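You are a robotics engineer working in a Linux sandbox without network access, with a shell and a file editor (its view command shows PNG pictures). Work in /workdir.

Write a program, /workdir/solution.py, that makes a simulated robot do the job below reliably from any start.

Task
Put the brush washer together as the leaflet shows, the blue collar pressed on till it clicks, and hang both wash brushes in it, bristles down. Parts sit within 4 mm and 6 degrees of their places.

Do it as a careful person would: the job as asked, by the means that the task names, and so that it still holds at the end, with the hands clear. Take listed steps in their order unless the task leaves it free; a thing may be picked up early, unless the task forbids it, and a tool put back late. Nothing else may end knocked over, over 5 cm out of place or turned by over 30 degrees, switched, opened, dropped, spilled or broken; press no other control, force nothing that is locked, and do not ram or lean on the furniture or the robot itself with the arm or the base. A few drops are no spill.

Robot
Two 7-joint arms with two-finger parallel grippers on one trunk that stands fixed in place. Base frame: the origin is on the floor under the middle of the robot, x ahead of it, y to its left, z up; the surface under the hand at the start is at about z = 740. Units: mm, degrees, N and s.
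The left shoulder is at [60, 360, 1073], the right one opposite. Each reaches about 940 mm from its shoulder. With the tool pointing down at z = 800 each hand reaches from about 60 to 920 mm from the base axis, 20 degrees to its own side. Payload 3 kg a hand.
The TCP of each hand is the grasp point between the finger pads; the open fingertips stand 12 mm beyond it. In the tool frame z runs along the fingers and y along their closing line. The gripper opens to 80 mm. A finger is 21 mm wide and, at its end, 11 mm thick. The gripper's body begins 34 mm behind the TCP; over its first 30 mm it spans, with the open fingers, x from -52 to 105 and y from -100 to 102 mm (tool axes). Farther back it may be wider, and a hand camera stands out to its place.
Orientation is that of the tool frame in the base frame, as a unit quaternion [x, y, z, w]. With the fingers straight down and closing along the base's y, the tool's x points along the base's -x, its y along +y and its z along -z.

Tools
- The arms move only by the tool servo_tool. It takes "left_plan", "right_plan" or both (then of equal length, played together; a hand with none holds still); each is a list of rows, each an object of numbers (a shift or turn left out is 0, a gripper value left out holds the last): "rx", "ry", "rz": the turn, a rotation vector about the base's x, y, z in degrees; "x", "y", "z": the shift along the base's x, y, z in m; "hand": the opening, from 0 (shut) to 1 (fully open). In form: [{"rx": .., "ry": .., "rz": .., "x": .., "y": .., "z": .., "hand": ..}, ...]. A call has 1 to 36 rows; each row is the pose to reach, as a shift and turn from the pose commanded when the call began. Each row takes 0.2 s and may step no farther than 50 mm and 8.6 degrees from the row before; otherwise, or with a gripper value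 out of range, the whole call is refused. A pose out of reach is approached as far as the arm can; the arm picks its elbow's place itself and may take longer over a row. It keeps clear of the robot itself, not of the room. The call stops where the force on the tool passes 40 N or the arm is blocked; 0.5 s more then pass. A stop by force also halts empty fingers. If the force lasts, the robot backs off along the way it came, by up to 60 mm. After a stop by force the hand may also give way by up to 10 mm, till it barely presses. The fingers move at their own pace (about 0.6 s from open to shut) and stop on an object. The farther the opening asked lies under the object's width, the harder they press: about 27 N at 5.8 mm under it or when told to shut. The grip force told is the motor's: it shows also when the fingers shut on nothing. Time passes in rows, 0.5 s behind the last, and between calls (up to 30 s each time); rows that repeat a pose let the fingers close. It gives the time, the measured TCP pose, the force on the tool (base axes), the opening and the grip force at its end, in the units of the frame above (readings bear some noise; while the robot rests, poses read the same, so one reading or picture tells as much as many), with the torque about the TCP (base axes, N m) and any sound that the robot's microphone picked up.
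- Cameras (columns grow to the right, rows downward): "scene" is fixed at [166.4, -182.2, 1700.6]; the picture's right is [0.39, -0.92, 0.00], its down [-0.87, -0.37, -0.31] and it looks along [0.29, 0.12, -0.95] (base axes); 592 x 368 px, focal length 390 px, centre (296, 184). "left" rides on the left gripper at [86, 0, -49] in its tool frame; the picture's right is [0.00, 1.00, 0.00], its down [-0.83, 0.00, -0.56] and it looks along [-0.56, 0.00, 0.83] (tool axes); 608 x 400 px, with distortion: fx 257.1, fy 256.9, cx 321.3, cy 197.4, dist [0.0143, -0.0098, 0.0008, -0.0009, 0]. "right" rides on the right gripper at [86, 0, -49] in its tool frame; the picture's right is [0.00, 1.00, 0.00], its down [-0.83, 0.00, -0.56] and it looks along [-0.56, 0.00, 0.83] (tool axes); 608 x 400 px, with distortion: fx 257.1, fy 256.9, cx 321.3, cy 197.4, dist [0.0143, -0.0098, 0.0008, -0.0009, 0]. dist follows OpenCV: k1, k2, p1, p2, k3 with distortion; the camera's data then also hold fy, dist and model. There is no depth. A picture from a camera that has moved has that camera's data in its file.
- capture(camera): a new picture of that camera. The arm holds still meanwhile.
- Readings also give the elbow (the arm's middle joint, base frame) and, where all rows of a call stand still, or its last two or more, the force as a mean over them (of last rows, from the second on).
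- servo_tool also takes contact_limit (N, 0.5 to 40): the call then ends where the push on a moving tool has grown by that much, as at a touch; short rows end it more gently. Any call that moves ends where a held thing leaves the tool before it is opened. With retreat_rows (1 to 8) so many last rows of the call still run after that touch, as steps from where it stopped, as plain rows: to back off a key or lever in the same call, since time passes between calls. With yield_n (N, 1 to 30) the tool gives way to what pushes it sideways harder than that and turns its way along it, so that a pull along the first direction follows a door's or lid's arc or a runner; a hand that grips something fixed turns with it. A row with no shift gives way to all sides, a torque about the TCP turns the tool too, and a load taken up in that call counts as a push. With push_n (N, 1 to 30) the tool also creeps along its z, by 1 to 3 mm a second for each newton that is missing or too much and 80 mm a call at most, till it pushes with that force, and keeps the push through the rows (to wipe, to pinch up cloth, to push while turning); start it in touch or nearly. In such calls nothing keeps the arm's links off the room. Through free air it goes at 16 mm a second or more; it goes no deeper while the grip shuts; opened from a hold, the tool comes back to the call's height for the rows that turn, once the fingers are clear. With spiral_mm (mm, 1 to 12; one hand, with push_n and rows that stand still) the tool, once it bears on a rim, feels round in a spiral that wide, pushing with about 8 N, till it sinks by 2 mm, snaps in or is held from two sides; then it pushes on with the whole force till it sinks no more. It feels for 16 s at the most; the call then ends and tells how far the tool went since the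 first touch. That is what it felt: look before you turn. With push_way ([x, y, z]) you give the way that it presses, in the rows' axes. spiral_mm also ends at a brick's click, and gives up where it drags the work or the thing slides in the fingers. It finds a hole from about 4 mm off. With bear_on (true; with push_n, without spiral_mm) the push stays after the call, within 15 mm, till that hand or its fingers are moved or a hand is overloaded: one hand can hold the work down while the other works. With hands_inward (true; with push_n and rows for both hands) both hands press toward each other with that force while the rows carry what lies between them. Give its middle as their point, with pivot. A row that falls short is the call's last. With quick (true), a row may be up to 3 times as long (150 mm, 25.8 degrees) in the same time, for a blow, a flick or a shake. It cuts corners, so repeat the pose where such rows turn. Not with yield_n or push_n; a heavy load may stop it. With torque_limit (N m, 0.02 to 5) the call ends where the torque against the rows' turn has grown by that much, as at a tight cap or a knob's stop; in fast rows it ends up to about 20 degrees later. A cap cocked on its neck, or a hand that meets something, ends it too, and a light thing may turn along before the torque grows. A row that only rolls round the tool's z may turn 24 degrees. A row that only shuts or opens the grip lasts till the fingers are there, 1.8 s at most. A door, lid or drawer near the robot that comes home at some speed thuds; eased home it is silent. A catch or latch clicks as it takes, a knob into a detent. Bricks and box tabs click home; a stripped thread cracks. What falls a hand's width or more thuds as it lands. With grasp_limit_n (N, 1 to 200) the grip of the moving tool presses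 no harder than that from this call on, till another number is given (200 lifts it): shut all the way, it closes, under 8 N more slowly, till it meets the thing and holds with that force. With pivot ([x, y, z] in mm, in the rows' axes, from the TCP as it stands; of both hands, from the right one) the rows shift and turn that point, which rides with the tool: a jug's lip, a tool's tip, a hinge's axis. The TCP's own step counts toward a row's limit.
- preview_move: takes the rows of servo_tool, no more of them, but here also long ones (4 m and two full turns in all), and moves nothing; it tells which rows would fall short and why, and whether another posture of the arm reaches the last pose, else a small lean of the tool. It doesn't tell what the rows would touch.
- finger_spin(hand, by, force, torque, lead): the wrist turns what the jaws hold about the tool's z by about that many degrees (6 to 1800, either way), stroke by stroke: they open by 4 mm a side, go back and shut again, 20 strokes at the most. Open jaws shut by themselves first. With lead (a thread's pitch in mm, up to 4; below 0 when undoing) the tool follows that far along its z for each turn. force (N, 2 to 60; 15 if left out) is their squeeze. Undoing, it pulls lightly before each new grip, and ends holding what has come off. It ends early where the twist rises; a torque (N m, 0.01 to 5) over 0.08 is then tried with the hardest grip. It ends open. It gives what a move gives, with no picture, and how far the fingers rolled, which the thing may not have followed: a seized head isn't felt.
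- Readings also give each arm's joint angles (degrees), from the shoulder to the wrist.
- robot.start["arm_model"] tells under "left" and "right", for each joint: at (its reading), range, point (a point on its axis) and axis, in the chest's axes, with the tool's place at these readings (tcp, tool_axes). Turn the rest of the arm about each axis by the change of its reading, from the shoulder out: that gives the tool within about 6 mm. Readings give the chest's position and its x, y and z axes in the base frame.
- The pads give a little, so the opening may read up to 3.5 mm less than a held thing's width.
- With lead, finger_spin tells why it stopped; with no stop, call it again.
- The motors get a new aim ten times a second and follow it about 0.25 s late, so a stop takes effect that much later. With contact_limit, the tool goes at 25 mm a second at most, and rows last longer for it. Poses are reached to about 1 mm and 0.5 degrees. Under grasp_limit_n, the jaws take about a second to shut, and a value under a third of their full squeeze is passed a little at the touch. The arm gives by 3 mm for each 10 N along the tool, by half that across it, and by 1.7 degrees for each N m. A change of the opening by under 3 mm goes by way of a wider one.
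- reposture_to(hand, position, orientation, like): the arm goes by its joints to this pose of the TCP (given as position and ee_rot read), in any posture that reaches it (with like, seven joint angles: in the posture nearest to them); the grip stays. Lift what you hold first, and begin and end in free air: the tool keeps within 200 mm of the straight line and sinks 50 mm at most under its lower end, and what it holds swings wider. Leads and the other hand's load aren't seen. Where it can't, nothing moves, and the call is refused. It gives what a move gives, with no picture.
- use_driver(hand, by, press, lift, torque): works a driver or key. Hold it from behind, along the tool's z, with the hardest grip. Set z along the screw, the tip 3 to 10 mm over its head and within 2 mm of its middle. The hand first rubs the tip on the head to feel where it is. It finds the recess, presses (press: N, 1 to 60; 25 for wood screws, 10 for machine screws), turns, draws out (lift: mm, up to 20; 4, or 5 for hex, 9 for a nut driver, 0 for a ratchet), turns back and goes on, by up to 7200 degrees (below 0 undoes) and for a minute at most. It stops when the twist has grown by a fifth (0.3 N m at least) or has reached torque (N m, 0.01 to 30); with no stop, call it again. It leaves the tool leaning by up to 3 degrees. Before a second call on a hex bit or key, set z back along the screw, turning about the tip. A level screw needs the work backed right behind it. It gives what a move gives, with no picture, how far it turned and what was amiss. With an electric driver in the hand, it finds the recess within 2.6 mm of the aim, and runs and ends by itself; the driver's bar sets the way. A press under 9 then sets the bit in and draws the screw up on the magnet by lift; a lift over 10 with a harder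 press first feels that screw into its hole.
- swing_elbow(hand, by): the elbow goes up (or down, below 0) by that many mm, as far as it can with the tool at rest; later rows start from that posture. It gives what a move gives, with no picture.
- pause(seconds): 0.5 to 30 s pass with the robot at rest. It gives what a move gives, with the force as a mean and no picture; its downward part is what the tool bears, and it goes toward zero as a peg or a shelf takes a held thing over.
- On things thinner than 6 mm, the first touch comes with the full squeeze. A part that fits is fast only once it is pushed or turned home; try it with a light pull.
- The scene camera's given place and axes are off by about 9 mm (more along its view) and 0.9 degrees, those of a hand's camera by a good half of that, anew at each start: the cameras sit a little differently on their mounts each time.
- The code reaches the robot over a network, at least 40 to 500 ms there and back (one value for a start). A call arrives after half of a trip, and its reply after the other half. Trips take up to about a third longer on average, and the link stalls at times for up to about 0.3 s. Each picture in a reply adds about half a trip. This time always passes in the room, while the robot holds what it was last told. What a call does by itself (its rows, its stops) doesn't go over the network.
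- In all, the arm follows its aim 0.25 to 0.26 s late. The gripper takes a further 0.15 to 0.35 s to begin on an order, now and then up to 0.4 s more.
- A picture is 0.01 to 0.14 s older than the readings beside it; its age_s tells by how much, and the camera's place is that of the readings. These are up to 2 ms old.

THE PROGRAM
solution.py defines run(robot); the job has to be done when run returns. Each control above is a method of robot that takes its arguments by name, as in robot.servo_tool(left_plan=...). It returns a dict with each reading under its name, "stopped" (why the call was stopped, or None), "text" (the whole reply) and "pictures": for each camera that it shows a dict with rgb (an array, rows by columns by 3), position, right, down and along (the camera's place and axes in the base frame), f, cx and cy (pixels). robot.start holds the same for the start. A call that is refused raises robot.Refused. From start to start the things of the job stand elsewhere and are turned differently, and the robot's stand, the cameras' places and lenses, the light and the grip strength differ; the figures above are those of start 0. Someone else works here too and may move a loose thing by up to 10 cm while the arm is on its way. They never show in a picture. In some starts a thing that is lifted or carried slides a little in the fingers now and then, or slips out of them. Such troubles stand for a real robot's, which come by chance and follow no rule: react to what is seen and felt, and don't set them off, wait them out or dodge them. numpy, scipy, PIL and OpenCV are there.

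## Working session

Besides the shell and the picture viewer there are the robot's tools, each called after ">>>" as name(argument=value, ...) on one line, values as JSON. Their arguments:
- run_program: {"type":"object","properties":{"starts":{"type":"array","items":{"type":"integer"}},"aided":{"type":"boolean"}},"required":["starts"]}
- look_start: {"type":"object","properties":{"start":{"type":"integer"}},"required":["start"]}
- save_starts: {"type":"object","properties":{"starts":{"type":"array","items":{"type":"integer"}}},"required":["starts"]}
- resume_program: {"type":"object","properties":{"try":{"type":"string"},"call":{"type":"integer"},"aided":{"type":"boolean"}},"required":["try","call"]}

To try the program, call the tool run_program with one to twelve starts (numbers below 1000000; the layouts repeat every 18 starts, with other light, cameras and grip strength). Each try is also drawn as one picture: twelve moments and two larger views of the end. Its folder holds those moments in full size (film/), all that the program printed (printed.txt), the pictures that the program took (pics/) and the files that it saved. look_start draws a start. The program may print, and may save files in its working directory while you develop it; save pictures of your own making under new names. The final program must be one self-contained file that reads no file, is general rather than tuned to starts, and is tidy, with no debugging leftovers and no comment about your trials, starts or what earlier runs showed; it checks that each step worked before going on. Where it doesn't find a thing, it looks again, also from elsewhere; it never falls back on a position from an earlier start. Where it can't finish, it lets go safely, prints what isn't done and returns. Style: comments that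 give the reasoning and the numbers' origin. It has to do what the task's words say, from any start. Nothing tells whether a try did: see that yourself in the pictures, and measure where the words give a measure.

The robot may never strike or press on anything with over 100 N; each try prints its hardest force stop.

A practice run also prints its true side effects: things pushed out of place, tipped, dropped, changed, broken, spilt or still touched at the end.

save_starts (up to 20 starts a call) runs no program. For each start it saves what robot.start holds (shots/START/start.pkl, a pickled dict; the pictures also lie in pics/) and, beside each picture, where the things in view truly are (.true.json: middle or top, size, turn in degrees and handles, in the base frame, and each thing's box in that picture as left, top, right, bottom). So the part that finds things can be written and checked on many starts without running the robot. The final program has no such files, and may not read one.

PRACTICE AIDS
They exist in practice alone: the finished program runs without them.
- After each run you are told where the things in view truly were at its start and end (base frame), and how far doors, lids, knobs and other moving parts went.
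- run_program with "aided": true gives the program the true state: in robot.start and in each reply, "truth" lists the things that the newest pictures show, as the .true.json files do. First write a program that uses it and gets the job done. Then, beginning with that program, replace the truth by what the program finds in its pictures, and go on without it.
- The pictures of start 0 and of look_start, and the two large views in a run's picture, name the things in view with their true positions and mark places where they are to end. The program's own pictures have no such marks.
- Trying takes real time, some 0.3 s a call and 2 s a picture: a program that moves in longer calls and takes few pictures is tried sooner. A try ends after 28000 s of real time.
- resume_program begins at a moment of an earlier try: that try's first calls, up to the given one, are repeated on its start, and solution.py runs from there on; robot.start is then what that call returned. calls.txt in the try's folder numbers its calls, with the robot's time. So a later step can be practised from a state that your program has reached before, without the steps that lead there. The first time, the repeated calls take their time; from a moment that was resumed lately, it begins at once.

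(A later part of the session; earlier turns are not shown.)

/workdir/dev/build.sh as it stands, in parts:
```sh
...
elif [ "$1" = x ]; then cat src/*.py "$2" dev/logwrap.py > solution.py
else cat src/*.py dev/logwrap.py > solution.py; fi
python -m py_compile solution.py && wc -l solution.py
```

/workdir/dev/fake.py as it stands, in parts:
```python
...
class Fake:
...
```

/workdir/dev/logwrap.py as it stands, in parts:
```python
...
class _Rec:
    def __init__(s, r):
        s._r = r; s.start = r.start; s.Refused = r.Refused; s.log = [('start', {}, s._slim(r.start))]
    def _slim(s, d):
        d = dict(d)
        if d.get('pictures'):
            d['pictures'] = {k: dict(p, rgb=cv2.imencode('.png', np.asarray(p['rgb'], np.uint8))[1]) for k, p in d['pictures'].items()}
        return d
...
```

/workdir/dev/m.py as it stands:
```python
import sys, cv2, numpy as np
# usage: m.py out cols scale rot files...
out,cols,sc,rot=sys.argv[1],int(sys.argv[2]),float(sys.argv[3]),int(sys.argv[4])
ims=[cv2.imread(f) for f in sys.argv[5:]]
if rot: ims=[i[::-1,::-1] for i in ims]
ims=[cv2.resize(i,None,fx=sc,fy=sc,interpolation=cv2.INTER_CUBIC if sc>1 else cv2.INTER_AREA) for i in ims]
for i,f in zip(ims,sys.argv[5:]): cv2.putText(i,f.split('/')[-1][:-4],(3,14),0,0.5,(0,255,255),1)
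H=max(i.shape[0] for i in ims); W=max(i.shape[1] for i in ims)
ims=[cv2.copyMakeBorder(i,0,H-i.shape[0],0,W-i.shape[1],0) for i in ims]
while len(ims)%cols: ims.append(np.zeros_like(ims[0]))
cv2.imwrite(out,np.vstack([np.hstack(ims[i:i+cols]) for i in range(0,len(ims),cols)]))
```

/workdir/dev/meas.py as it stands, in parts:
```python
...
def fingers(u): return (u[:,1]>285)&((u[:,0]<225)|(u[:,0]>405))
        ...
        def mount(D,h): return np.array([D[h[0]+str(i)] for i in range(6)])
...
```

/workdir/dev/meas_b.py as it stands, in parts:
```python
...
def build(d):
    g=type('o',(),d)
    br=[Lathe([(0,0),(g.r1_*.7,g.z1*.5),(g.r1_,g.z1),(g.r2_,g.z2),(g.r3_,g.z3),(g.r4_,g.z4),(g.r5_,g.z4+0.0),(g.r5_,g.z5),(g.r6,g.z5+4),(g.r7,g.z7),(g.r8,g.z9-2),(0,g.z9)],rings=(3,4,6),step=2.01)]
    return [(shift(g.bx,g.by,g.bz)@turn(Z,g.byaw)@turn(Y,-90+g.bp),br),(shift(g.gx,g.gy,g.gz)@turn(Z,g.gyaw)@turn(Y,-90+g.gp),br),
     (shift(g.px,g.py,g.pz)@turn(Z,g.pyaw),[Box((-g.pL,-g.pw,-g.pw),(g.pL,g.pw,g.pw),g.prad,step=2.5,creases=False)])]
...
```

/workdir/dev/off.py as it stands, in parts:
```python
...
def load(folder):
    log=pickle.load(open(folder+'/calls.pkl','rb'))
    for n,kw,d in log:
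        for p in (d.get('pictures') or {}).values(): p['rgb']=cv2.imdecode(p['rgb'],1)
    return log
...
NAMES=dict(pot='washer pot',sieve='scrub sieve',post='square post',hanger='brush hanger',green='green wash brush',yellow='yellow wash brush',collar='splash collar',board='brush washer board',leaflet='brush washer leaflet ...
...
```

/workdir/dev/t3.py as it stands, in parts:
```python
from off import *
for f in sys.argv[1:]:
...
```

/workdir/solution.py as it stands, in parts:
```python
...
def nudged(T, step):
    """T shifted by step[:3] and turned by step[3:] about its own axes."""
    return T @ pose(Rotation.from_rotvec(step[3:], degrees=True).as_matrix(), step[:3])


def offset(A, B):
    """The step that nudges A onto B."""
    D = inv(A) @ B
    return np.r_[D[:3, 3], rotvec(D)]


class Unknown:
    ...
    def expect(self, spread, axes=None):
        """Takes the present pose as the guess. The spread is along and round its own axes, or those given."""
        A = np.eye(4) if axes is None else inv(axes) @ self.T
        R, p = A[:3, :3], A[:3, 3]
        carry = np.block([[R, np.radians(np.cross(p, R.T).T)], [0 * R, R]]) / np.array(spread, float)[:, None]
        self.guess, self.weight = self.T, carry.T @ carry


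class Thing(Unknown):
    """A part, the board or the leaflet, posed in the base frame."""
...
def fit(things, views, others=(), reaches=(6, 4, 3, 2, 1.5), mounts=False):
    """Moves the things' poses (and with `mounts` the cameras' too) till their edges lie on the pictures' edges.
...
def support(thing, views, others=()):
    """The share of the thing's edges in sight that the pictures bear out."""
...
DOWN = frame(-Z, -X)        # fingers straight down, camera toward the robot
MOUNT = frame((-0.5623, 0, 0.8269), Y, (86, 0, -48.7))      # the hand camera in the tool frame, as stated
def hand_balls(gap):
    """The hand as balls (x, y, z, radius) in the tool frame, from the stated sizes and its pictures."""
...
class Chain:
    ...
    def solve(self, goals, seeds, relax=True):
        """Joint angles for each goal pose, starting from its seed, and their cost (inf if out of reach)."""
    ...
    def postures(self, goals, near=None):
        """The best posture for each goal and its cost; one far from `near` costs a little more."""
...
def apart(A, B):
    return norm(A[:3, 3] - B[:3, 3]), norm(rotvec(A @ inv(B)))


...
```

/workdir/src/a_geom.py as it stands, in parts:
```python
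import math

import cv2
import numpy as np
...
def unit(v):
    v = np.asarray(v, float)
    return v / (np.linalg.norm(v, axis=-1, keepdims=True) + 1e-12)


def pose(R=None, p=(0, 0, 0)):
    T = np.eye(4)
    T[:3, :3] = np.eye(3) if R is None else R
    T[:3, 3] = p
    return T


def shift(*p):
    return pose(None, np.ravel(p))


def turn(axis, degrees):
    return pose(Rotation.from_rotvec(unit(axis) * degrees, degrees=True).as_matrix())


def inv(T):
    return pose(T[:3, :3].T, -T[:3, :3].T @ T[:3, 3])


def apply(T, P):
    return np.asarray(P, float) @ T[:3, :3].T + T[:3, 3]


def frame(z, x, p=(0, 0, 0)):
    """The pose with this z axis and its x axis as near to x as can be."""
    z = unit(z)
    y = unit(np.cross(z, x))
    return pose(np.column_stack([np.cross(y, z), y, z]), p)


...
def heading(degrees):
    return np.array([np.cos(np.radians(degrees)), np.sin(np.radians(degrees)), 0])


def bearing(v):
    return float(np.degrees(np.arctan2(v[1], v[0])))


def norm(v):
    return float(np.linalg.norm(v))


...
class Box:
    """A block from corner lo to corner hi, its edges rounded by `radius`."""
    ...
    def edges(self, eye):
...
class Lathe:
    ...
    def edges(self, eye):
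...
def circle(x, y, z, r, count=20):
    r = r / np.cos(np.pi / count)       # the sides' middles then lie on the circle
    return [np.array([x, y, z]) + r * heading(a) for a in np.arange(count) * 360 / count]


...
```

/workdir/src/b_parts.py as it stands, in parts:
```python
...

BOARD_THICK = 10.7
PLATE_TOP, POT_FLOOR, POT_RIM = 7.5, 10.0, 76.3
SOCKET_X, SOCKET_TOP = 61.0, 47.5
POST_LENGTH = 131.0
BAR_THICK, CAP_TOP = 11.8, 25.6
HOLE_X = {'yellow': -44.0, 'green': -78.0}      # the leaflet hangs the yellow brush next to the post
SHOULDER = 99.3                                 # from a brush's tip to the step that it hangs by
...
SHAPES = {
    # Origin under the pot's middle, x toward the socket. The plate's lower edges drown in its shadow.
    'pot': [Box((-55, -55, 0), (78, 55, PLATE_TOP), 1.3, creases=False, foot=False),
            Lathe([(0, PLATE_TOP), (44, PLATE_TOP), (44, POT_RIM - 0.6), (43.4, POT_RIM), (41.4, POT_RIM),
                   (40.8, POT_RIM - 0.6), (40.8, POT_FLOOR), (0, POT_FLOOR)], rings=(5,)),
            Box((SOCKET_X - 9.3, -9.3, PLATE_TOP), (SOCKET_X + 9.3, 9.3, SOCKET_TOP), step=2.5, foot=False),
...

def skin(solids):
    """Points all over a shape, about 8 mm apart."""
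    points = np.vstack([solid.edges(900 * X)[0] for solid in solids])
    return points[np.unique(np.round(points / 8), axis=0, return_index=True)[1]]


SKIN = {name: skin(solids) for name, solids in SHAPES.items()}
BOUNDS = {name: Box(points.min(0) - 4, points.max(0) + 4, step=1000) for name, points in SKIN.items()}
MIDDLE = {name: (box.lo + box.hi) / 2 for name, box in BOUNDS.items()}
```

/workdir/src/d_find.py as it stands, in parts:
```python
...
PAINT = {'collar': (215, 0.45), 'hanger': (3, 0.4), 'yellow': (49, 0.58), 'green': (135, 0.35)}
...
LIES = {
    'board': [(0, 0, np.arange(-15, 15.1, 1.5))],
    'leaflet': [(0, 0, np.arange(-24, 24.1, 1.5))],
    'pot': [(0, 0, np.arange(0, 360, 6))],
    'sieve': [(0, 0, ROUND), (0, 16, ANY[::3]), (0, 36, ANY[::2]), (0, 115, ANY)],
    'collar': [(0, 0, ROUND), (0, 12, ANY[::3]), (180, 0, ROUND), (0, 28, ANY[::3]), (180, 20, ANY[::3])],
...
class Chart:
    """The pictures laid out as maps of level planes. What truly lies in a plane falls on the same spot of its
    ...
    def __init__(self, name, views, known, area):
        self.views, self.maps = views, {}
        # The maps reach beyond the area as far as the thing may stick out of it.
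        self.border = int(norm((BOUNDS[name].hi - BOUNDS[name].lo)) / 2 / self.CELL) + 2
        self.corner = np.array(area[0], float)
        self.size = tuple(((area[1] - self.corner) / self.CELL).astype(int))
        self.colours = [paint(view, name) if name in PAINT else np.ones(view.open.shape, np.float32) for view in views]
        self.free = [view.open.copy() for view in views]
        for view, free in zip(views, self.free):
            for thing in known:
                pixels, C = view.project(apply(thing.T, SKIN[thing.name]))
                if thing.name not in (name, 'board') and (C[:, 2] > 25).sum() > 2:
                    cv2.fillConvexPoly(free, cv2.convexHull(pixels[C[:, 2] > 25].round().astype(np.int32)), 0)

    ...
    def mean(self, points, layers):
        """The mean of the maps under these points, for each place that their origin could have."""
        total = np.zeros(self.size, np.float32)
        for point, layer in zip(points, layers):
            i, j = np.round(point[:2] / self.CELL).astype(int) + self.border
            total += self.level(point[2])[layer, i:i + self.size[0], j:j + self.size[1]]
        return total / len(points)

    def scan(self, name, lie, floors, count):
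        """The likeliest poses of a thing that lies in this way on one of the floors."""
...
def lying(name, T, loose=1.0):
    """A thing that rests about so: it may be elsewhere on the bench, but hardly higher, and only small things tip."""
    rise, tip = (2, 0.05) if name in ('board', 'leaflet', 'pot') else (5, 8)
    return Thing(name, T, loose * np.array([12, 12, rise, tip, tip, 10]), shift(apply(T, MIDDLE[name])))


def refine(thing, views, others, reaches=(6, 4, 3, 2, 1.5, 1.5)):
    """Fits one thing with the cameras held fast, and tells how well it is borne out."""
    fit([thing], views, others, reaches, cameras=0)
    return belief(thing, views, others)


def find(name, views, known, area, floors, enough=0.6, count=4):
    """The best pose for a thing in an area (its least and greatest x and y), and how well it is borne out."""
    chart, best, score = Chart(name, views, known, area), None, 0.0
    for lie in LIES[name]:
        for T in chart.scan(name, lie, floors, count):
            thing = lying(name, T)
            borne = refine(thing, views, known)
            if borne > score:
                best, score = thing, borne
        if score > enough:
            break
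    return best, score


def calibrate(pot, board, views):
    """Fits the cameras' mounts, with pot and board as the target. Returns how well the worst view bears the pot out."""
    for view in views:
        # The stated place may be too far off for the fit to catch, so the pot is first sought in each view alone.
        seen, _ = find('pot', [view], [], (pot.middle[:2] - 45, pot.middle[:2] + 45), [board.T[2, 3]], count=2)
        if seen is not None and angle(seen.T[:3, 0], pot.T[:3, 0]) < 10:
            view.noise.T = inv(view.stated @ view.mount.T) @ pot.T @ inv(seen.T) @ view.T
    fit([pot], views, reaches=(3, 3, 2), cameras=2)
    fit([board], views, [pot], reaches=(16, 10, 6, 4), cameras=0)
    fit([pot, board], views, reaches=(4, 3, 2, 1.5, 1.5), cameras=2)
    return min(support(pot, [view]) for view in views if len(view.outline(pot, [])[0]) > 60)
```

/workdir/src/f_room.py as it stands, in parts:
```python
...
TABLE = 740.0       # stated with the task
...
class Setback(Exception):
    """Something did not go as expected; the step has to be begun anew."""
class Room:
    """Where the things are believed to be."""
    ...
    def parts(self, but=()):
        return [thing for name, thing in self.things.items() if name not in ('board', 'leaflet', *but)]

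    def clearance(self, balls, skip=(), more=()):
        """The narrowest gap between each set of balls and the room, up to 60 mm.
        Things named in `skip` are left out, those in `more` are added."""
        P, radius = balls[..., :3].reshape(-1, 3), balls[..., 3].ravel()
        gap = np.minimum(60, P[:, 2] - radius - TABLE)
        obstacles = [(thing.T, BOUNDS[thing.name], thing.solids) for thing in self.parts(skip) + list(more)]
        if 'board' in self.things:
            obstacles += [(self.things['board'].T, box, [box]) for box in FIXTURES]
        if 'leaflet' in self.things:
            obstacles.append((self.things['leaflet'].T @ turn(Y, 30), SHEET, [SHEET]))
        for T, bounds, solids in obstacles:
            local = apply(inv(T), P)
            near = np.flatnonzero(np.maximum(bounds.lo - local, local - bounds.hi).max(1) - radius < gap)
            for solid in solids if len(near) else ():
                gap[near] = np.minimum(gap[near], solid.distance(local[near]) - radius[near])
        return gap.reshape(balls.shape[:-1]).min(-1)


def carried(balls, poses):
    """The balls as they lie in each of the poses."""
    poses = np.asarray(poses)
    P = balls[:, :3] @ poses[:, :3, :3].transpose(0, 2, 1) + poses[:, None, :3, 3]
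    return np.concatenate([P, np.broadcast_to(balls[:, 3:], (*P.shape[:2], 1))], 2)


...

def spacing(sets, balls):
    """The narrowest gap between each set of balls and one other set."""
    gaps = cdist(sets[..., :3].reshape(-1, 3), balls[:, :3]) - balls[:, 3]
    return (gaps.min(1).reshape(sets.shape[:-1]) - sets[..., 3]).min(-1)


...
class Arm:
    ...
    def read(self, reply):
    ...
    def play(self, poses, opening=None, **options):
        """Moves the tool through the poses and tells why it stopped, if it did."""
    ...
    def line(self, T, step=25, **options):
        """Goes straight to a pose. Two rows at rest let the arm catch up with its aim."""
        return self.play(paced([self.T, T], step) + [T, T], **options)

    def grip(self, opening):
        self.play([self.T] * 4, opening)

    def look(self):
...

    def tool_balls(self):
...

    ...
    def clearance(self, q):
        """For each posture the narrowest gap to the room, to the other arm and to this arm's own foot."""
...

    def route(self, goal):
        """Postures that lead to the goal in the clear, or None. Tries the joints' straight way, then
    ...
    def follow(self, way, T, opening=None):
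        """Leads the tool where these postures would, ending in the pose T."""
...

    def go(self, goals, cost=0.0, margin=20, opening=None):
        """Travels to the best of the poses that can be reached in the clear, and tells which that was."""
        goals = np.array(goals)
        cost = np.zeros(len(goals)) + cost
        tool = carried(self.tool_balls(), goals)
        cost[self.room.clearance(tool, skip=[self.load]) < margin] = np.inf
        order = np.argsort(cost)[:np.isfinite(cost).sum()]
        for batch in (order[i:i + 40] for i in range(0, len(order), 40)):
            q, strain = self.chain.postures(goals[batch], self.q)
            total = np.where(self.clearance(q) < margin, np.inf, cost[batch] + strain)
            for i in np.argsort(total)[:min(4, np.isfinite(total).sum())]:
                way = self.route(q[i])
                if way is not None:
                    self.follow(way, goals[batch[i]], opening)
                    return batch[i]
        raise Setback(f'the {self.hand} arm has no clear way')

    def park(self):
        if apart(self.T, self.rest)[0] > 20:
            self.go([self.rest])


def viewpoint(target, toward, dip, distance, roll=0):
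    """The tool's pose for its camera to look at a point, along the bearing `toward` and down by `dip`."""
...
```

```bash
cd /workdir && python - <<'E'
s=open('src/b_parts.py').read()
a=s.index('def skin(')
s=s[:a]+'''def skin(solids):
    """Points all over a shape, about 8 mm apart."""
    points = np.vstack([solid.edges(900 * side)[0] for solid in solids for side in (X, Y)])
    return points[np.unique(np.round(points / 8), axis=0, return_index=True)[1]]


SKIN = {name: skin(solids) for name, solids in SHAPES.items()}
SKIN['sieve'] = np.vstack([SKIN['sieve'], circle(0, 0, 0, 30, 12)])        # its feet
BOUNDS = {name: Box(points.min(0) - 5, points.max(0) + 5, step=1000) for name, points in SKIN.items()}
MIDDLE = {'pot': (0, 0, 38), 'sieve': (0, 0, 12), 'collar': (0, 0, 12), 'post': (0, 0, POST_LENGTH / 2),
          'hanger': (-40, 0, 6), 'yellow': (0, 0, 110), 'green': (0, 0, 110), 'board': (0, 0, 0), 'leaflet': (0, 0, 0)}
'''
open('src/b_parts.py','w').write(s)
s=open('src/d_find.py').read()
s=s.replace("self.border = int(norm((BOUNDS[name].hi - BOUNDS[name].lo)) / 2 / self.CELL) + 2","self.border = int(np.linalg.norm(SKIN[name] - MIDDLE[name], axis=1).max() / self.CELL) + 4")
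a,b=s.index('def find('),s.index('def calibrate(')
s=s[:a]+'''def polish(thing, views, others, trials, enough):
    """Fits a thing, and unless it is then well borne out, fits it again from each trial pose and keeps the best."""
    score = refine(thing, views, others)
    for trial in trials:
        if score > enough:
            break
        before, thing.T = thing.T, trial
        borne = refine(thing, views, others, (8, 6, 4, 3, 2, 1.5))
        thing.T, score = (thing.T, borne) if borne > score + 0.01 else (before, score)
    return score


def jostled(thing, axes, steps):
    """The thing's pose shifted and turned by each of the steps, either way, in the frame `axes`."""
    return [nudged(axes, sign * np.array(step, float)) @ inv(axes) @ thing.T for step in steps for sign in (1, -1)]


def find(name, views, known, area, floors, enough=0.62, count=3):
    """The best pose for a thing in an area (its least and greatest x and y), and how well it is borne out."""
    chart, best, score = Chart(name, views[-6:], known, area), None, 0.0
    if name in PAINT:       # only where its colour is strongest is worth a close search
        colour = cv2.GaussianBlur(chart.level(floors[0] + 12)[8], (0, 0), 8)
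        spots = (np.argwhere(colour >= 0.7 * colour.max()) - chart.border) * chart.CELL + chart.corner
        if colour.max() < 0.02:
            return None, 0.0
        chart = Chart(name, views[-6:], known, (spots.min(0) - 35, spots.max(0) + 35))
    for lie in LIES[name]:
        for T in chart.scan(name, lie, floors, count):
            thing = lying(name, T)
            borne = refine(thing, views, known)
            if borne > score:
                best, score = thing, borne
        if best and name in ORDER:
            best = lying(name, best.T)
            score = polish(best, views, known, jostled(best, shift(best.middle), [
                (0, 0, 0, 7, 0, 0), (0, 0, 0, 0, 7, 0), (*(5 * best.T[:3, 2]), 0, 0, 0)]), 0.72)
        if score > enough:
            break
    return best, score


'''+s[b:]
open('src/d_find.py','w').write(s)
s=open('src/b_parts.py').read()
s=s.replace("BOARD_THICK = ","ORDER = ('sieve', 'collar', 'post', 'hanger', 'yellow', 'green')       # the leaflet's steps 2 to 6\n\nBOARD_THICK = ",1)
open('src/b_parts.py','w').write(s)

s=open('src/f_room.py').read()
a,b=s.index('    def go(self'),s.index('    def park(')
s=s[:a]+'''    def rate(self, ways):
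        """For each way (poses to go through in straight lines) the posture to begin in, and the worst cost on it."""
        first, cost = self.chain.postures(ways[:, 0], self.q)
        q = first
        for k in range(ways.shape[1]):
            if k:
                before, (q, strain) = q, self.chain.solve(ways[:, k], q, relax=False)
                cost = np.maximum(cost, np.where(np.abs(q - before).max(1) < 60, strain, np.inf))
            cost[self.room.clearance(self.chain.balls(q), skip=[self.load]) < 5] = np.inf
        return first, cost

    def go(self, goals, cost=0.0, margin=20, opening=None):
        """Travels to the best of the poses that can be reached in the clear, and tells which that was.
        A goal may also be a way to be taken next; the arm then goes to its first pose."""
        ways = np.array(goals).reshape(len(goals), -1, 4, 4)
        cost = np.zeros(len(ways)) + cost
        cost[self.room.clearance(carried(self.tool_balls(), ways[:, 0]), skip=[self.load]) < margin] = np.inf
        order = np.argsort(cost)[:np.isfinite(cost).sum()]
        for batch in (order[i:i + 30] for i in range(0, len(order), 30)):
            q, strain = self.rate(ways[batch])
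            total = np.where(self.clearance(q) < margin, np.inf, cost[batch] + strain)
            for i in np.argsort(total)[:min(4, np.isfinite(total).sum())]:
                way = self.route(q[i])
                if way is not None:
                    self.follow(way, ways[batch[i], 0], opening)
                    return batch[i]
        raise Setback(f'the {self.hand} arm has no clear way')

'''+s[b:]
open('src/f_room.py','w').write(s)
E
cat > src/g_plan.py <<'E'


# ------------------------------------------------- choosing grips and places

# width: the part's thickness where it is gripped; opening: the fingers' gap to come at it;
# depth: how far it goes down from first meeting the washer; press: the force (N) that seats it.
Handling = namedtuple('Handling', 'width opening depth press')
HANDLING = {'sieve': Handling(12.6, 34, POT_RIM - POT_FLOOR, 3), 'collar': Handling(59, 79, 8, 28),
            'post': Handling(10, 26, SOCKET_TOP - PLATE_TOP, 12), 'hanger': Handling(18.6, 36, CAP_DEPTH, 12),
            'yellow': Handling(14, 28, SHOULDER, 2), 'green': Handling(14, 28, SHOULDER, 2)}
END_FOR_END = shift(0, 0, POST_LENGTH) @ turn(Y, 180)


def grips(name):
    """Tool poses in a part's frame by which it can be held, and how far each falls short of the ideal.
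    The fingers close level, `lean` off the part's axis; they are drawn `back` to keep their tips off the bench."""
    if name == 'sieve':     # by the knob
        rows = [(spin, lean, 77, 0, abs(lean) / 20) for spin in range(0, 360, 30) for lean in (0, 20, -20, 45, -45, 60)]
    elif name == 'collar':  # by the neck, the tips just over the flange
        rows = [(spin, lean, 25 + abs(lean) / 6, 0, abs(lean) / 5) for spin in range(0, 360, 20) for lean in (0, 12, -12)]
    elif name == 'hanger':  # by the cap, so that the push goes straight down the post
        rows = [(spin, lean, z, back, abs(lean) / 20 + (25 - z) ** 2 / 10 + back / 3 + 0.3 * (spin % 180 > 0))
                for spin in (0, 90, 180, 270) for lean in (0, 15, -15, 30, -30, 75, -75) for z in (25, 27, 29)
                for back in ((0, 4) if abs(lean) > 45 else (0,))]
    else:
        # These lie flat and must end upright. Gripped at a slant, the hand points downward at both ends of the trip.
        heights = (86, 100, 112, 120) if name == 'post' else (121, 126)
        rows = [(spin + roll, side * lean, z, back,
                 abs(lean - 57) / 14 + abs(roll) / 5 + back / 4 + (z - heights[0]) / 50)
                for spin in (0, 90, 180, 270) for roll in ((0,) if name == 'post' else (0, 10, -10))
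                for side in (1, -1) for lean in (50, 57, 61, 66, 75, 85) for z in heights for back in (3.5, 5, 7, 9, 11)]
    poses = [turn(Z, spin) @ shift(np.sign(lean) * back, 0, z) @ turn(Y, lean) @ DOWN for spin, lean, z, back, _ in rows]
    return np.array(poses), np.array(rows)[:, -1]


def seat(name, things, like):
    """Where a part belongs in the washer. Of the turns that its symmetry allows, the one nearest to `like` is taken."""
    pot = things['pot'].T
    if name in ('sieve', 'collar'):
        return frame(Z, like[:3, 0], apply(pot, (0, 0, POT_FLOOR if name == 'sieve' else COLLAR_SEAT)))
    if name == 'post':
        return pot @ shift(SOCKET_X, 0, PLATE_TOP) @ turn(Z, 90 * round(bearing((inv(pot) @ like)[:3, 0]) / 90))
    if name == 'hanger':
        post = things['post'].T
        return post @ turn(Z, 90 * round(bearing((inv(post) @ pot)[:3, 0]) / 90)) @ shift(0, 0, POST_LENGTH - CAP_DEPTH)
    return frame(Z, like[:3, 0], apply(things['hanger'].T, (HOLE_X[name], 0, BAR_THICK)) - SHOULDER * Z)


def seats(name, things):
    step = {'hanger': 360, 'post': 90, 'sieve': 30, 'collar': 30}.get(name, 20)
    return np.array([seat(name, things, things['pot'].T @ turn(Z, spin)) for spin in range(0, 360, step)])


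def withdrawn(tools, far):
    """The tools drawn back along their fingers."""
    return tools @ shift(0, 0, -far)


def landings(room, name, hold, places):
    """For a part held so: the tool's way from above each place down into it and out again, and a cost for how
    tight that is (inf if the hand doesn't fit)."""
    tools = places @ inv(hold)
    rise = HANDLING[name].depth + 35
    ways = np.stack([shift(0, 0, rise) @ tools, tools, withdrawn(tools, 45)], 1)
    balls = hand_balls(min(80, HANDLING[name].width + 12))
    gap = np.minimum.reduce([room.clearance(carried(balls, poses), skip=[name])
                             for poses in (shift(0, 0, rise / 3) @ tools, tools, ways[:, 2])])
    return ways, np.where(gap > 1.5, 4 / np.maximum(gap, 1), np.inf)


def plan_pick(room, arms, thing, shunned):
    """The best arm and grip for a part, such that it can be put in its place without a new grip.
    Returns the arm, the part's pose (the post may be taken by either end) and the grip."""
    name, (width, opening, _, _) = thing.name, HANDLING[thing.name]
    tools, flaw = grips(name)
    own = Thing(name, np.eye(4))
    # Only the pads may touch the part itself.
    fits = part_clearance(carried(hand_balls(width + 5), tools), own) > 0.8
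    tools, flaw = tools[fits], flaw[fits]
    options = []
    for lie in [thing.T] + [thing.T @ END_FOR_END] * (name == 'post'):
        poses = lie @ tools
        down = np.flatnonzero(poses[:, 2, 2] < -0.5)
        gap = np.minimum.reduce([room.clearance(carried(hand_balls(g), withdrawn(poses[down], far)), skip=[name])
                                 for g, far in ((width, 0), (opening, 0), (opening, 25))])
        options += [(flaw[i] + 3 / g + 2 * any(max(apart(poses[i], T)) < 8 for T in shunned), lie, tools[i])
                    for i, g in zip(down, gap) if g > 1.5]
    options.sort(key=lambda option: option[0])
    # Grips that differ only by a few mm are alike to the arm, so just the best of each kind is looked at.
    kinds = []
    for option in options:
        T = option[1] @ option[2]
        if len(kinds) < 36 and all(apart(T, o[1] @ o[2])[0] > 12 or apart(T, o[1] @ o[2])[1] > 6 for o in kinds):
            kinds.append(option)
    best, places = (np.inf, None), seats(name, room.things)
    for arm in arms if kinds else ():
        poses = np.array([lie @ grip for _, lie, grip in kinds])
        _, strain = arm.rate(np.stack([withdrawn(poses, 70), poses, shift(0, 0, 60) @ poses], 1))
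        cost = strain + [option[0] for option in kinds]
        tried = 0
        for i in np.argsort(cost):
            if cost[i] >= best[0] or (tried > 3 and best[1]):
                break
            ways, tight = landings(room, name, inv(kinds[i][2]), places)
            if np.isfinite(tight).any():
                tried += 1
                total = cost[i] + (tight[np.isfinite(tight)] + arm.rate(ways[np.isfinite(tight)])[1]).min()
                if total < best[0]:
                    best = total, (arm, kinds[i][1], kinds[i][2])
    if best[1] is None:
        raise Setback(f'no grip on the {name} leads to its place')
    print('   plan', name, best[1][0].hand, 'cost %.1f' % best[0], 'grip at', best[1][2][:3, 3], 'along', best[1][2][:3, 2], 'x', best[1][2][:3, 0]) # DEV
    return best[1]


def watch_poses(target, points, blockers, across):
    """Poses from which a camera sees the points round a target, and their costs. A good one is near, not blocked
    by any of the balls, and looks across the working hand's own line of sight."""
    poses, costs = [], []
    for toward in range(-180, 180, 15):
        for dip in (22, 33, 45):
            for distance in (210, 250, 300):
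                eye = (viewpoint(target, toward, dip, distance) @ MOUNT)[:3, 3]
                rays = unit(points - eye)
                along = np.clip((blockers[:, :3] - eye) @ rays.T, 0, np.linalg.norm(points - eye, axis=1))
                off = np.linalg.norm(eye + along[..., None] * rays - blockers[:, None, :3], axis=2) - blockers[:, 3:]
                cost = (8 * (off.min(0) < 1).mean() + 3 * (heading(toward) @ across) ** 2
                        + (distance - 210) / 70 + (dip - 22) / 25)
                for roll in (0, 40, -40):
                    poses.append(viewpoint(target, toward, dip, distance, roll))
                    costs.append(cost + abs(roll) / 80)
    return poses, np.array(costs)
E
python - <<'E'
s=open('/workdir/src/f_room.py').read()
s=s.replace('''def spacing(sets''','''def part_clearance(sets, thing):
    """The narrowest gap between each set of balls and one thing."""
    P = apply(inv(thing.T), sets[..., :3].reshape(-1, 3))
    gaps = BOUNDS[thing.name].distance(P)
    near = gaps < sets[..., 3].ravel() + 10
    gaps[near] = np.minimum.reduce([solid.distance(P[near]) for solid in thing.solids])
    return (gaps.reshape(sets.shape[:-1]) - sets[..., 3]).min(-1)


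def spacing(sets''')
s=s.replace("def clearance(self, balls, skip=(), more=()):","def clearance(self, balls, skip=()):").replace('''up to 60 mm.
        Things named in `skip` are left out, those in `more` are added."""''','''up to 60 mm, leaving out the things named."""''').replace(" + list(more)","")
open('/workdir/src/f_room.py','w').write(s)
s=open('/workdir/src/a_geom.py').read()
s=s.replace("import math\n","import math\nfrom collections import namedtuple\n"); open('/workdir/src/a_geom.py','w').write(s)
s=open('/workdir/src/b_parts.py').read()
s=s.replace("BAR_THICK, CAP_TOP = 11.8, 25.6","BAR_THICK, CAP_TOP, CAP_DEPTH = 11.8, 25.6, 22.0").replace("SOCKET_X, SOCKET_TOP","COLLAR_SEAT = POT_RIM - 8\nSOCKET_X, SOCKET_TOP",1); open('/workdir/src/b_parts.py','w').write(s)
E
cat > src/h_job.py <<'E'


# -------------------------------------------------------------------- the job

class Job:
    def __init__(self, robot):
        self.room = Room()
        self.things = self.room.things
        self.arms = left, right = Arm(robot, 'left', self.room), Arm(robot, 'right', self.room)
        left.other, right.other = right, left
        self.fitted = []        # the parts that are in their places
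        self.failed_grips = []

    # -- looking

    def gaze(self, arm, target, toward, dip, distance):
        """A picture of a point from about this side, or from as near to that as the arm can get."""
        options = list(itertools.product((0, 20, -20, 45, -45, 80, -80), (0, 12, -12), (0, 50, 110)))
        goals = [viewpoint(target, toward + a, dip + b, distance + c) for a, b, c in options]
        costs = [abs(a) / 15 + abs(b) / 10 + c / 60 for a, b, c in options]
        if apart(arm.other.T, goals[0])[0] < 420:
            arm.other.park()
        arm.go(goals, costs, margin=30, opening=80)
        return arm.look()

    def survey(self):
        """Finds board, leaflet and pot, calibrates both hand cameras on them, and then finds the parts."""
        self.things.clear()
        views, level = [], TABLE + BOARD_THICK
        for x, out, z in ((430, 200, 1080), (380, 260, 1120), (520, 170, 1130)):
            for arm in sorted(self.arms, key=lambda arm: arm.side * arm.T[1, 3]):
                arm.go([shift(x, 30 + arm.side * out, z) @ DOWN], opening=80)
                views.append(arm.look())

            def best(name, area, floor):        # uncalibrated cameras disagree, so each view is searched alone
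                return max((find(name, [view], [], area, [floor], count=2) for view in views), key=lambda r: r[1])

            board, board_score = best('board', ((330, -280), (820, 320)), level)
            if board_score > 0.5:
                middle = board.middle[:2]
                leaflet, leaflet_score = best('leaflet', (middle + (160, -220), middle + (340, 220)), TABLE)
                pot, pot_score = best('pot', (middle - (200, 280), middle + (200, 280)), level)
                if min(leaflet_score, pot_score) > 0.45:
                    break
        else:
            raise Setback('the board, the leaflet or the pot is not to be seen')
        pot, board = (lying(thing.name, shift(0, 0, level - thing.T[2, 3]) @ thing.T) for thing in (pot, board))
        self.things.update(pot=pot, board=board, leaflet=leaflet)
        # A mount's error shows only as the hand turns, so the pot is viewed from well apart and at several slants.
        close, above = [], []
        for arm in self.arms:
            for toward, dip in ((-80, 35), (0, 40), (70, 65)):
                close.append(self.gaze(arm, pot.middle, arm.side * toward, dip, 230))
            above.append(self.gaze(arm, apply(board.T, (10, 170 * arm.side, 0)), 0, 80, 340))
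        views = close + views[-2:] + above
        score = calibrate(pot, board, views)
        print('calibrated %.2f' % score, [offset(np.eye(4), a.mount.T) for a in self.arms], pot.T[:3, 3], board.T[:3, 3]) # DEV
        if score < 0.45:
            raise Setback('the pictures of the pot disagree')
        self.things['leaflet'] = lying('leaflet', leaflet.T)
        refine(self.things['leaflet'], views, [pot], (8, 6, 4, 3, 2, 1.5))
        for name in ('collar', 'hanger', 'yellow', 'green', 'sieve', 'post'):      # the plain ones last, by elimination
            self.spot(name, views, self.bench())

    def bench(self):
        middle = self.things['board'].middle[:2]
        return middle - (230, 480), middle + (300, 480)

    def others(self, name):
        return [thing for thing in self.things.values() if thing.name not in (name, 'board')]

    def spot(self, name, views, area):
        """Seeks a loose part in the pictures, and notes it if it is there."""
        level = self.things['board'].T[2, 3]
        floors = [level, level - BOARD_THICK] + [level + 8] * (name in ('post', 'yellow', 'green'))     # on its rests
        thing, score = find(name, views, self.others(name), area, floors)
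        print('   spot', name, '%.2f' % score, thing and (thing.middle, thing.T[:3, 2])) # DEV
        if score > 0.5:
            self.things[name] = thing
        return score > 0.5

    def seek(self, name):
        """Looks for a part that is not where it was thought to be: round there first, then all over the bench."""
        board = self.things['board'].T
        last = self.things.pop(name, None)
        spots = [] if last is None else [np.r_[last.middle[:2], TABLE + 20]]
        spots += [apply(board, (x, y, 0)) for x, y in ((0, 0), (-60, 230), (-60, -230), (150, 230), (150, -230))]
        for spot in spots:
            arm = self.arms[0 if spot[1] > 0 else 1]
            try:
                views = [self.gaze(arm, spot, toward, dip, 330) for toward, dip in ((-50, 55), (50, 55), (0, 80))]
            except Setback:
                continue
            if self.spot(name, views, (spot[:2] - 260, spot[:2] + 260)):
                return
        raise Setback(f'the {name} is not to be found')

    def still_there(self, thing, view):
        """Fits a part in a new close view, and tells whether it lies where it did."""
        before = thing.T
        thing.expect((2, 2, 0.7, 1.5, 1.5, 2), shift(thing.middle))
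        score = refine(thing, [view], self.others(thing.name))
        moved = np.linalg.norm(apply(thing.T, SKIN[thing.name]) - apply(before, SKIN[thing.name]), axis=1).max()
        print('   there', thing.name, '%.2f moved %.1f' % (score, moved), offset(before, thing.T)) # DEV
        return score > 0.4 and moved < 5

    # -- picking

    def pick(self, name):
        if name not in self.things:
            self.seek(name)
        thing, (width, opening, _, _) = self.things[name], HANDLING[name]
        arm, thing.T, grip = plan_pick(self.room, self.arms, thing, self.failed_grips)
        arm.other.park()
        tool = thing.T @ grip
        arm.go([[withdrawn(tool, far), tool, shift(0, 0, 60) @ tool] for far in (60, 75, 95)], (0, 1, 2), 12, opening)
        # It is looked at from close by, and again between the fingers, as someone may have moved it meanwhile.
        for stage in range(2):
            if not self.still_there(thing, arm.look()):
                self.back_off(arm)
                self.seek(name)
                raise Setback(f'the {name} was not where it had been')
            tool = thing.T @ grip
            if stage == 0:
                arm.line(withdrawn(tool, 32), contact_limit=8)
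            if max(apart(arm.T, tool)) > 1 and arm.line(tool, contact_limit=6):
                self.failed_grips.append(tool)
                raise Setback(f'the hand touched something on its way to the {name}')
        arm.grip(0)
        print('   gap', arm.gap, 'miss', offset(tool, arm.T), arm.force) # DEV
        if abs(arm.gap - width) > 4.5:
            self.failed_grips.append(tool)
            raise Setback(f'the fingers did not close on the {name} as they should')
        # Closing centres the part between the pads.
        arm.load, arm.hold = name, inv(grip) if name == 'collar' else shift(
            0, -apply(inv(arm.T) @ thing.T, (0, 0, grip[2, 3]))[1], 0) @ inv(arm.T) @ thing.T
        arm.line(shift(0, 0, 60) @ arm.T, step=15)
        return arm

    def back_off(self, arm):
        """Draws the open fingers out of whatever they are near."""
        if self.room.clearance(carried(arm.tool_balls(), [arm.T]))[0] < 25:
            arm.line(withdrawn(arm.T, 45), contact_limit=10)

    # -- placing

    def post_watcher(self, arm, place):
        """Sends the other hand to look from the side at where the part goes in."""
        name = arm.load
        mouth = place[:3, 3] + HANDLING[name].depth * Z
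        points = mouth + np.array([(0, 0, 0), (0, 0, 10), (0, 0, -15), (0, 0, 25), (0, 0, 50)])
        body = arm.body(arm.q)[0]
        blockers = np.vstack([carried(hand_balls(arm.gap), [arm.T, shift(0, 0, -30) @ arm.T]).reshape(-1, 4), body[-9:]])
        if name == 'post':      # the pot may stand in front of its socket
            blockers = np.vstack([blockers, [(*apply(self.things['pot'].T, (0, 0, z)), 46) for z in (30, 50)]])
        own_sight = unit((mouth - (arm.T @ MOUNT)[:3, 3]) * (1, 1, 0))
        poses, costs = watch_poses(mouth, points, blockers, own_sight)
        # The working hand will go lower yet, and then back; the watcher must stay clear of all that.
        seated = place @ inv(arm.hold)
        swept = carried(hand_balls(80), [arm.T, seated, withdrawn(seated, 60)]).reshape(-1, 4)
        order = np.argsort(costs)[:300]
        poses, costs = np.array(poses)[order], costs[order]
        costs[spacing(carried(hand_balls(80)[::2], poses), swept[::2]) < 35] = np.inf
        i = arm.other.go(poses, costs, opening=80)
        print('   watcher cost %.1f' % costs[i], (poses[i] @ MOUNT)[:3, 3] - mouth, 'own', own_sight, arm.other.q) # DEV

    def see_washer(self, views, others):
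        """Fits the pot anew, and moves what is in it along. Tells how well it is borne out."""
        pot = self.things['pot']
        before = pot.T
        pot.expect((3, 3, 0.3, 0.05, 0.05, 2))
        score = refine(pot, views, others)
        for name in self.fitted:
            self.things[name].T = pot.T @ inv(before) @ self.things[name].T
        return score

    def see_held(self, arm):
        """Measures, with both cameras, how the part lies in the fingers and where its place is."""
        name, views = arm.load, [arm.look(), arm.other.look()]
        # The pads fix a part sideways; between them it may slide and swivel.
        part = self.things[name] = Thing(name, arm.T @ arm.hold, (3, 0.7, 3, 1.5, 6, 1.5), arm.T)
        everything = self.room.parts()
        pot_score = self.see_washer(views, everything)
        score = polish(part, views, everything, jostled(part, arm.T, [
            (0, 0, 0, 0, 7, 0), (5, 0, 0, 0, 0, 0), (0, 0, 5, 0, 0, 0), (0, 0, 0, 0, 15, 0)]), 0.6)
        bearer = [self.things[below] for below in {'hanger': ['post'], 'yellow': ['hanger'], 'green': ['hanger']}.get(name, [])]
        for thing in bearer:
            thing.expect((0.7, 0.7, 0.5, 0.7, 0.7, 1))
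        fit([part, self.things['pot'], *bearer], views, everything, (3, 2, 1.5, 1.5))
        print('   held', name, 'score %.2f pot %.2f' % (score, pot_score), 'slid', offset(arm.T, part.T @ inv(arm.hold)), 'off', offset(seat(name, self.things, part.T), part.T), [round(support(t, [v], everything), 2) for t in (part, *bearer) for v in views]) # DEV
        arm.hold = inv(arm.T) @ part.T

    def aim(self, arm, height):
        """The tool's pose for the part to be so high over its place."""
        return shift(0, 0, height) @ seat(arm.load, self.things, arm.T @ arm.hold) @ inv(arm.hold)

    def height(self, arm):
        return arm.T[2, 3] - self.aim(arm, 0)[2, 3]

    def tell(self, arm, what): # DEV
        print('  ', what, 'h %.1f' % self.height(arm), 'off', offset(self.aim(arm, self.height(arm)) @ arm.hold, arm.T @ arm.hold), 'F', arm.force, 'tq', arm.torque, 'gap', arm.gap, {k: v for k, v in arm.reply.items() if k != 'text' and k not in arm.robot.start and 'mean force' not in k and 'allow' not in k}) # DEV

    def deliver(self, arm):
        name, (width, opening, depth, press) = arm.load, HANDLING[arm.load]
        places = seats(name, self.things)
        ways, tight = landings(self.room, name, arm.hold, places)
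        self.post_watcher(arm, places[arm.go(ways, tight, margin=8)])
        self.see_held(arm)
        arm.line(self.aim(arm, depth + 6), contact_limit=6)
        for _ in range(3):
            self.see_held(arm)
            goal = self.aim(arm, depth + 3)
            far = norm((goal @ arm.hold - arm.T @ arm.hold)[:2, 3])
            arm.line(goal, contact_limit=6)
            if far < 0.8:
                break
        self.tell(arm, 'hover') # DEV
        arm.line(self.aim(arm, -4), contact_limit=5)
        self.tell(arm, 'lowered') # DEV
        if self.height(arm) > depth - 4:
            arm.play([arm.T] * 3, push_n=10, push_way=[0, 0, -1], spiral_mm=3)
            self.tell(arm, 'spiral') # DEV
        if press > 5:
            arm.play([arm.T] * 12, push_n=press, push_way=[0, 0, -1])
            self.tell(arm, 'pressed') # DEV
            print(arm.reply['text'][-300:]) # DEV
        part = self.things[name] = Thing(name, arm.T @ arm.hold, (2, 2, 3, 3, 3, 3))
        arm.load = None
        arm.grip(min(80, width + 12))
        arm.line(withdrawn(arm.T, 50))
        views = [arm.look(), arm.other.look()]
        self.see_washer(views, self.room.parts())
        score = refine(part, views, self.room.parts())
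        print('   placed', name, '%.2f' % score, offset(seat(name, self.things, part.T), part.T), 'in pot', offset(self.things['pot'].T, part.T)[:3]) # DEV
        self.fitted.append(name)

    def do(self):
        if not self.things: # DEV
            self.survey()
        for name in ORDER:
            if name in self.fitted: continue # DEV
            _checkpoint(self) # DEV
            self.deliver(self.pick(name))
        for arm in self.arms:
            arm.park()


def run(robot):
    job = Job(robot)
    _restore(job) # DEV
    job.do()
E
sed -i 's/^import math$/import itertools\nimport math/' src/a_geom.py
cat >> dev/logwrap.py <<'E'
_STATE = None
def _checkpoint(job):
    n = len(_R.log) - 1
    print('-- call', n, 'clock', job.arms[0].reply.get('clock'), 'cpu %.0f' % _tm.process_time(), job.fitted)
    _pk.dump(dict(things={k: t.T for k, t in job.things.items()}, mounts=[a.mount.T for a in job.arms], fitted=list(job.fitted),
                  start={k: v for k, v in _R.start.items() if k != 'pictures'}), open('state_%d.pkl' % n, 'wb'))
def _restore(job):
    if _STATE:
        job.things.update({k: lying(k, T) for k, T in _STATE['things'].items()}); job.fitted += _STATE['fitted']
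        for a, T in zip(job.arms, _STATE['mounts']): a.mount.T = T
E
python - <<'E'
s=open('/workdir/dev/logwrap.py').read()
s=s.replace("s._r = r; s.start = r.start;","s._r = r; s.start = dict(_STATE['start'], **r.start) if _STATE else r.start;").replace("s._slim(r.start))]","s._slim(s.start))]")
open('/workdir/dev/logwrap.py','w').write(s)
s=open('/workdir/dev/build.sh').read()
s=s.replace("else cat src",'''elif [ "$1" = resume ]; then cat src/*.py $3 dev/logwrap.py > solution.py; python -c "print('_STATE = _pk.loads(%r)' % open('$2','rb').read())" >> solution.py
else cat src''')
open('/workdir/dev/build.sh','w').write(s)
E
sed -i 's/^from off import \*/from off import */' dev/t3.py
cat > dev/t4.py <<'E'
# planner dry run on the truth of all layouts
from off import *
from fake import Fake
def truth_of(s):
    T={}
    for f in glob.glob(f'/workdir/shots/{s}/**/*.true.json',recursive=True):
        for t in json.load(open(f))['things']: T[t['name']]=t
    return T
for s in map(int,sys.argv[1:]):
    r=Fake(s); job=Job(r); T=truth_of(s); th=job.things; print('start',s)
    b=T[NAMES['board']]; B=shift(*b['centre'][:2],750.7)@turn(Z,(b['yaw']+45)%90-45); th['board']=lying('board',B)
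    l=T.get(NAMES['leaflet']); th['leaflet']=lying('leaflet',shift(*l['centre'][:2],740)@turn(Z,(l['yaw']+45)%90-45)@shift(-96,0,0) if l else B@shift(232,0,-10.7))
    p=T[NAMES['pot']]; th['pot']=lying('pot',shift(*p['centre'][:2],751)@turn(Z,p['yaw'])@shift(-11.5,0,0))
    for n,z in(('sieve',42.5),('collar',12.6)):
        k=T.get(NAMES[n],dict(centre=apply(B,(0,300,z)))); th[n]=lying(n,shift(*k['centre'][:2],max(k['centre'][2]-z,740)))
    k=T.get(NAMES['hanger'],dict(centre=apply(B,(100,-300,2)),yaw=0)); th['hanger']=lying('hanger',shift(k['centre'])@turn(Z,k['yaw'])@shift(40.3,0,-12.8))
    th['post']=lying('post',B@shift(110,5,13)@turn(Z,90)@turn(Y,90)@shift(0,0,-65.5))
    for n,y in(('yellow',-131),('green',-196)): th[n]=lying(n,B@shift(45.5,y,14.3)@turn(Z,180)@turn(Y,90))
    for a in job.arms: a.park()
    for n in ORDER:
        t0=time.time()
        try:
            arm,th[n].T,grip=plan_pick(job.room,job.arms,th[n],[]); t1=time.time()
            arm.other.park(); tool=th[n].T@grip
            arm.go([[withdrawn(tool, far), tool, shift(0, 0, 60) @ tool] for far in (60, 75, 95)], (0, 1, 2), 12, HANDLING[n].opening)
            arm.line(tool); arm.grip(HANDLING[n].width); arm.load,arm.hold=n,inv(grip); arm.line(shift(0,0,60)@tool); q0=arm.q
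            places=seats(n,th); ways,tight=landings(job.room,n,arm.hold,places); i=arm.go(ways,tight,margin=8); job.post_watcher(arm,places[i])
            arm.line(ways[i,1]); print('      q',q0.round(),arm.q.round(),'tight %.1f'%(4/tight[i]),'%.1f %.1f s'%(t1-t0,time.time()-t1))
            th[n].T=places[i]; arm.load=None; arm.grip(min(80,HANDLING[n].width+12)); arm.line(withdrawn(arm.T,50))
        except Setback as e:
            print('   FAILED',n,e); th[n].T=seats(n,th)[0]
            for a in job.arms: a.load=None
E
cd dev && python t4.py 0 2 2>&1 | grep -v reposture
```

```text
start 0
   plan sieve right cost 2.0 grip at [ 0.  0. 77.] along [ 0.  0. -1.] x [-0. -1.  0.]
   watcher cost 1.8 [-268.68   71.99  112.38] own [ 0.37  0.93 -0.  ] [ 53.06   5.81  19.13 136.82 -61.27  56.08  74.76]
      q [ 37.  34.  24. 104. -18.  46. -20.] [ 16.  18.  15. 135. -10.  28. -28.] tight 15.4 2.5 2.8 s
   plan collar left cost 2.5 grip at [ 0.  0. 25.] along [ 0.  0. -1.] x [-1.  0.  0.]
   watcher cost 2.4 [   0.   -231.8    93.65] own [ 0.62 -0.79 -0.  ] [   8.8    -1.9     1.48  146.39   53.76   42.79 -122.7 ]
      q [ 13.  22.   8. 128.  -6.  30.  27.] [ 26.  32.  21. 111. -17.  39.   5.] tight 5.1 2.7 3.9 s
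   plan post left cost 5.3 grip at [ -5.   0. 120.] along [ 0.84  0.   -0.54] x [-0.54  0.   -0.84]
   watcher cost 1.9 [  50.39 -188.07   78.67] own [-0.37 -0.93 -0.  ] [  16.6     5.02    2.58  144.97   55.3    42.11 -131.95]
      q [ 14.  36.  19. 113.  48.  24.  76.] [ -13.   34.   52.  128.   62.   34. -135.] tight 22.6 3.2 3.8 s
   plan hanger right cost 2.0 grip at [ 0.  0. 25.] along [ 0.  0. -1.] x [-1.  0.  0.]
   watcher cost 3.0 [223.9   59.99  93.65] own [-0.93  0.37 -0.  ] [  30.26   26.44   -7.14   98.69   45.36   79.4  -187.28]
      q [  8.  29.  -1. 116.   1.  35.  53.] [  29.    6.   10.  142.   -2.   33. -118.] tight 10.3 1.4 3.7 s
   plan yellow left cost 4.9 grip at [ -3.5   0.  121. ] along [ 0.84  0.   -0.54] x [-0.54  0.   -0.84]
   watcher cost 0.7 [ 163.9  -163.9    93.65] own [-0.53 -0.85 -0.  ] [  15.01   15.61   -4.28  111.66   29.51   75.59 -137.64]
      q [ 86.  39. -27. 111. -36.  23. -82.] [  43.   28.  -11.  113.   73.   68. -137.] tight 7.5 4.3 4.4 s
   plan green left cost 6.1 grip at [ -3.5   0.  121. ] along [ 0.84  0.   -0.54] x [-0.54  0.   -0.84]
   FAILED green the left arm has no clear way
start 2
   plan sieve left cost 1.5 grip at [ 0.  0. 77.] along [ 0.  0. -1.] x [-0.5   0.87  0.  ]
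   watcher cost 1.5 [268.68 -71.99 112.38] own [-0. -1. -0.] [  24.93   36.36   -2.41   83.27   21.29   88.54 -148.27]
      q [ 22.   3.  -1. 147.   0.  30. -39.] [ 35.  19.   9. 134.  -6.  28. -40.] tight 15.4 3.6 3.2 s
   plan collar left cost 2.1 grip at [ 0.  0. 25.] along [ 0.  0. -1.] x [-0.5   0.87  0.  ]
   watcher cost 2.0 [ 240.89 -139.08  112.38] own [-0. -1. -0.] [  28.42   27.23  -11.04   99.15   29.69   80.38 -144.46]
      q [ 14.  28.  -3. 118.   3.  34. -52.] [ 34.  18.  10. 134.  -6.  29. -40.] tight 5.1 1.9 4.7 s
   plan post right cost 4.7 grip at [ 5. -0. 86.] along [-0.84  0.   -0.54] x [ 0.54 -0.   -0.84]
   watcher cost 0.8 [ 59.99 223.9   93.65] own [-0.87  0.5  -0.  ] [  18.15   12.52    5.94  132.26   51.85   42.42 -122.68]
      q [ 49.  45. -27.  98.  73.  50.  65.] [  28.   38.   -6.  104.   45.   85. -152.] tight 12.7 3.5 4.4 s
   plan hanger right cost 1.8 grip at [ 0.  0. 25.] along [ 0.  0. -1.] x [ 1. -0.  0.]
   watcher cost 3.3 [-115.9   200.74   93.65] own [-0.87  0.5  -0.  ] [ 24.97 -10.5    1.56 150.21  70.7   42.63 -62.62]
      q [   5.   13.   -0.  146.    0.   22. -103.] [  22.   13.   16.  132.   -6.   36. -108.] tight 10.3 1.8 3.0 s
   FAILED yellow no grip on the yellow leads to its place
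   plan green left cost 5.9 grip at [ -3.5   0.  121. ] along [ 0.84  0.   -0.54] x [-0.54  0.   -0.84]
   watcher cost 1.0 [188.07 -50.39  78.67] own [ 0.34 -0.94 -0.  ] [  22.3    22.23    8.01  103.88   20.66   79.68 -143.  ]
      q [ 51.  41.   6. 100. -61.  35. -74.] [  34.    5.    8.  146.  135.   33. -157.] tight 7.5 4.8 5.8 s
```

```bash
cd /workdir && P=runs/004_start0/pics && ls $P | grep png | tr '\n' ' ' && python dev/m.py dev/v.png 6 0.42 1 $(ls $P/*.png | grep -v scene | head -36)
```

```text
000_left.png 000_right.png 000_scene.png 003_right.png 006_right.png 008_right.png 011_right.png 013_right.png 017_right.png 019_right.png 022_right.png 024_right.png 027_right.png 030_right.png 032_right.png 035_right.png 039_right.png 041_right.png 043_right.png 046_right.png 052_left.png 054_left.png 057_left.png 060_left.png 063_left.png 066_left.png 068_left.png 071_left.png 
```

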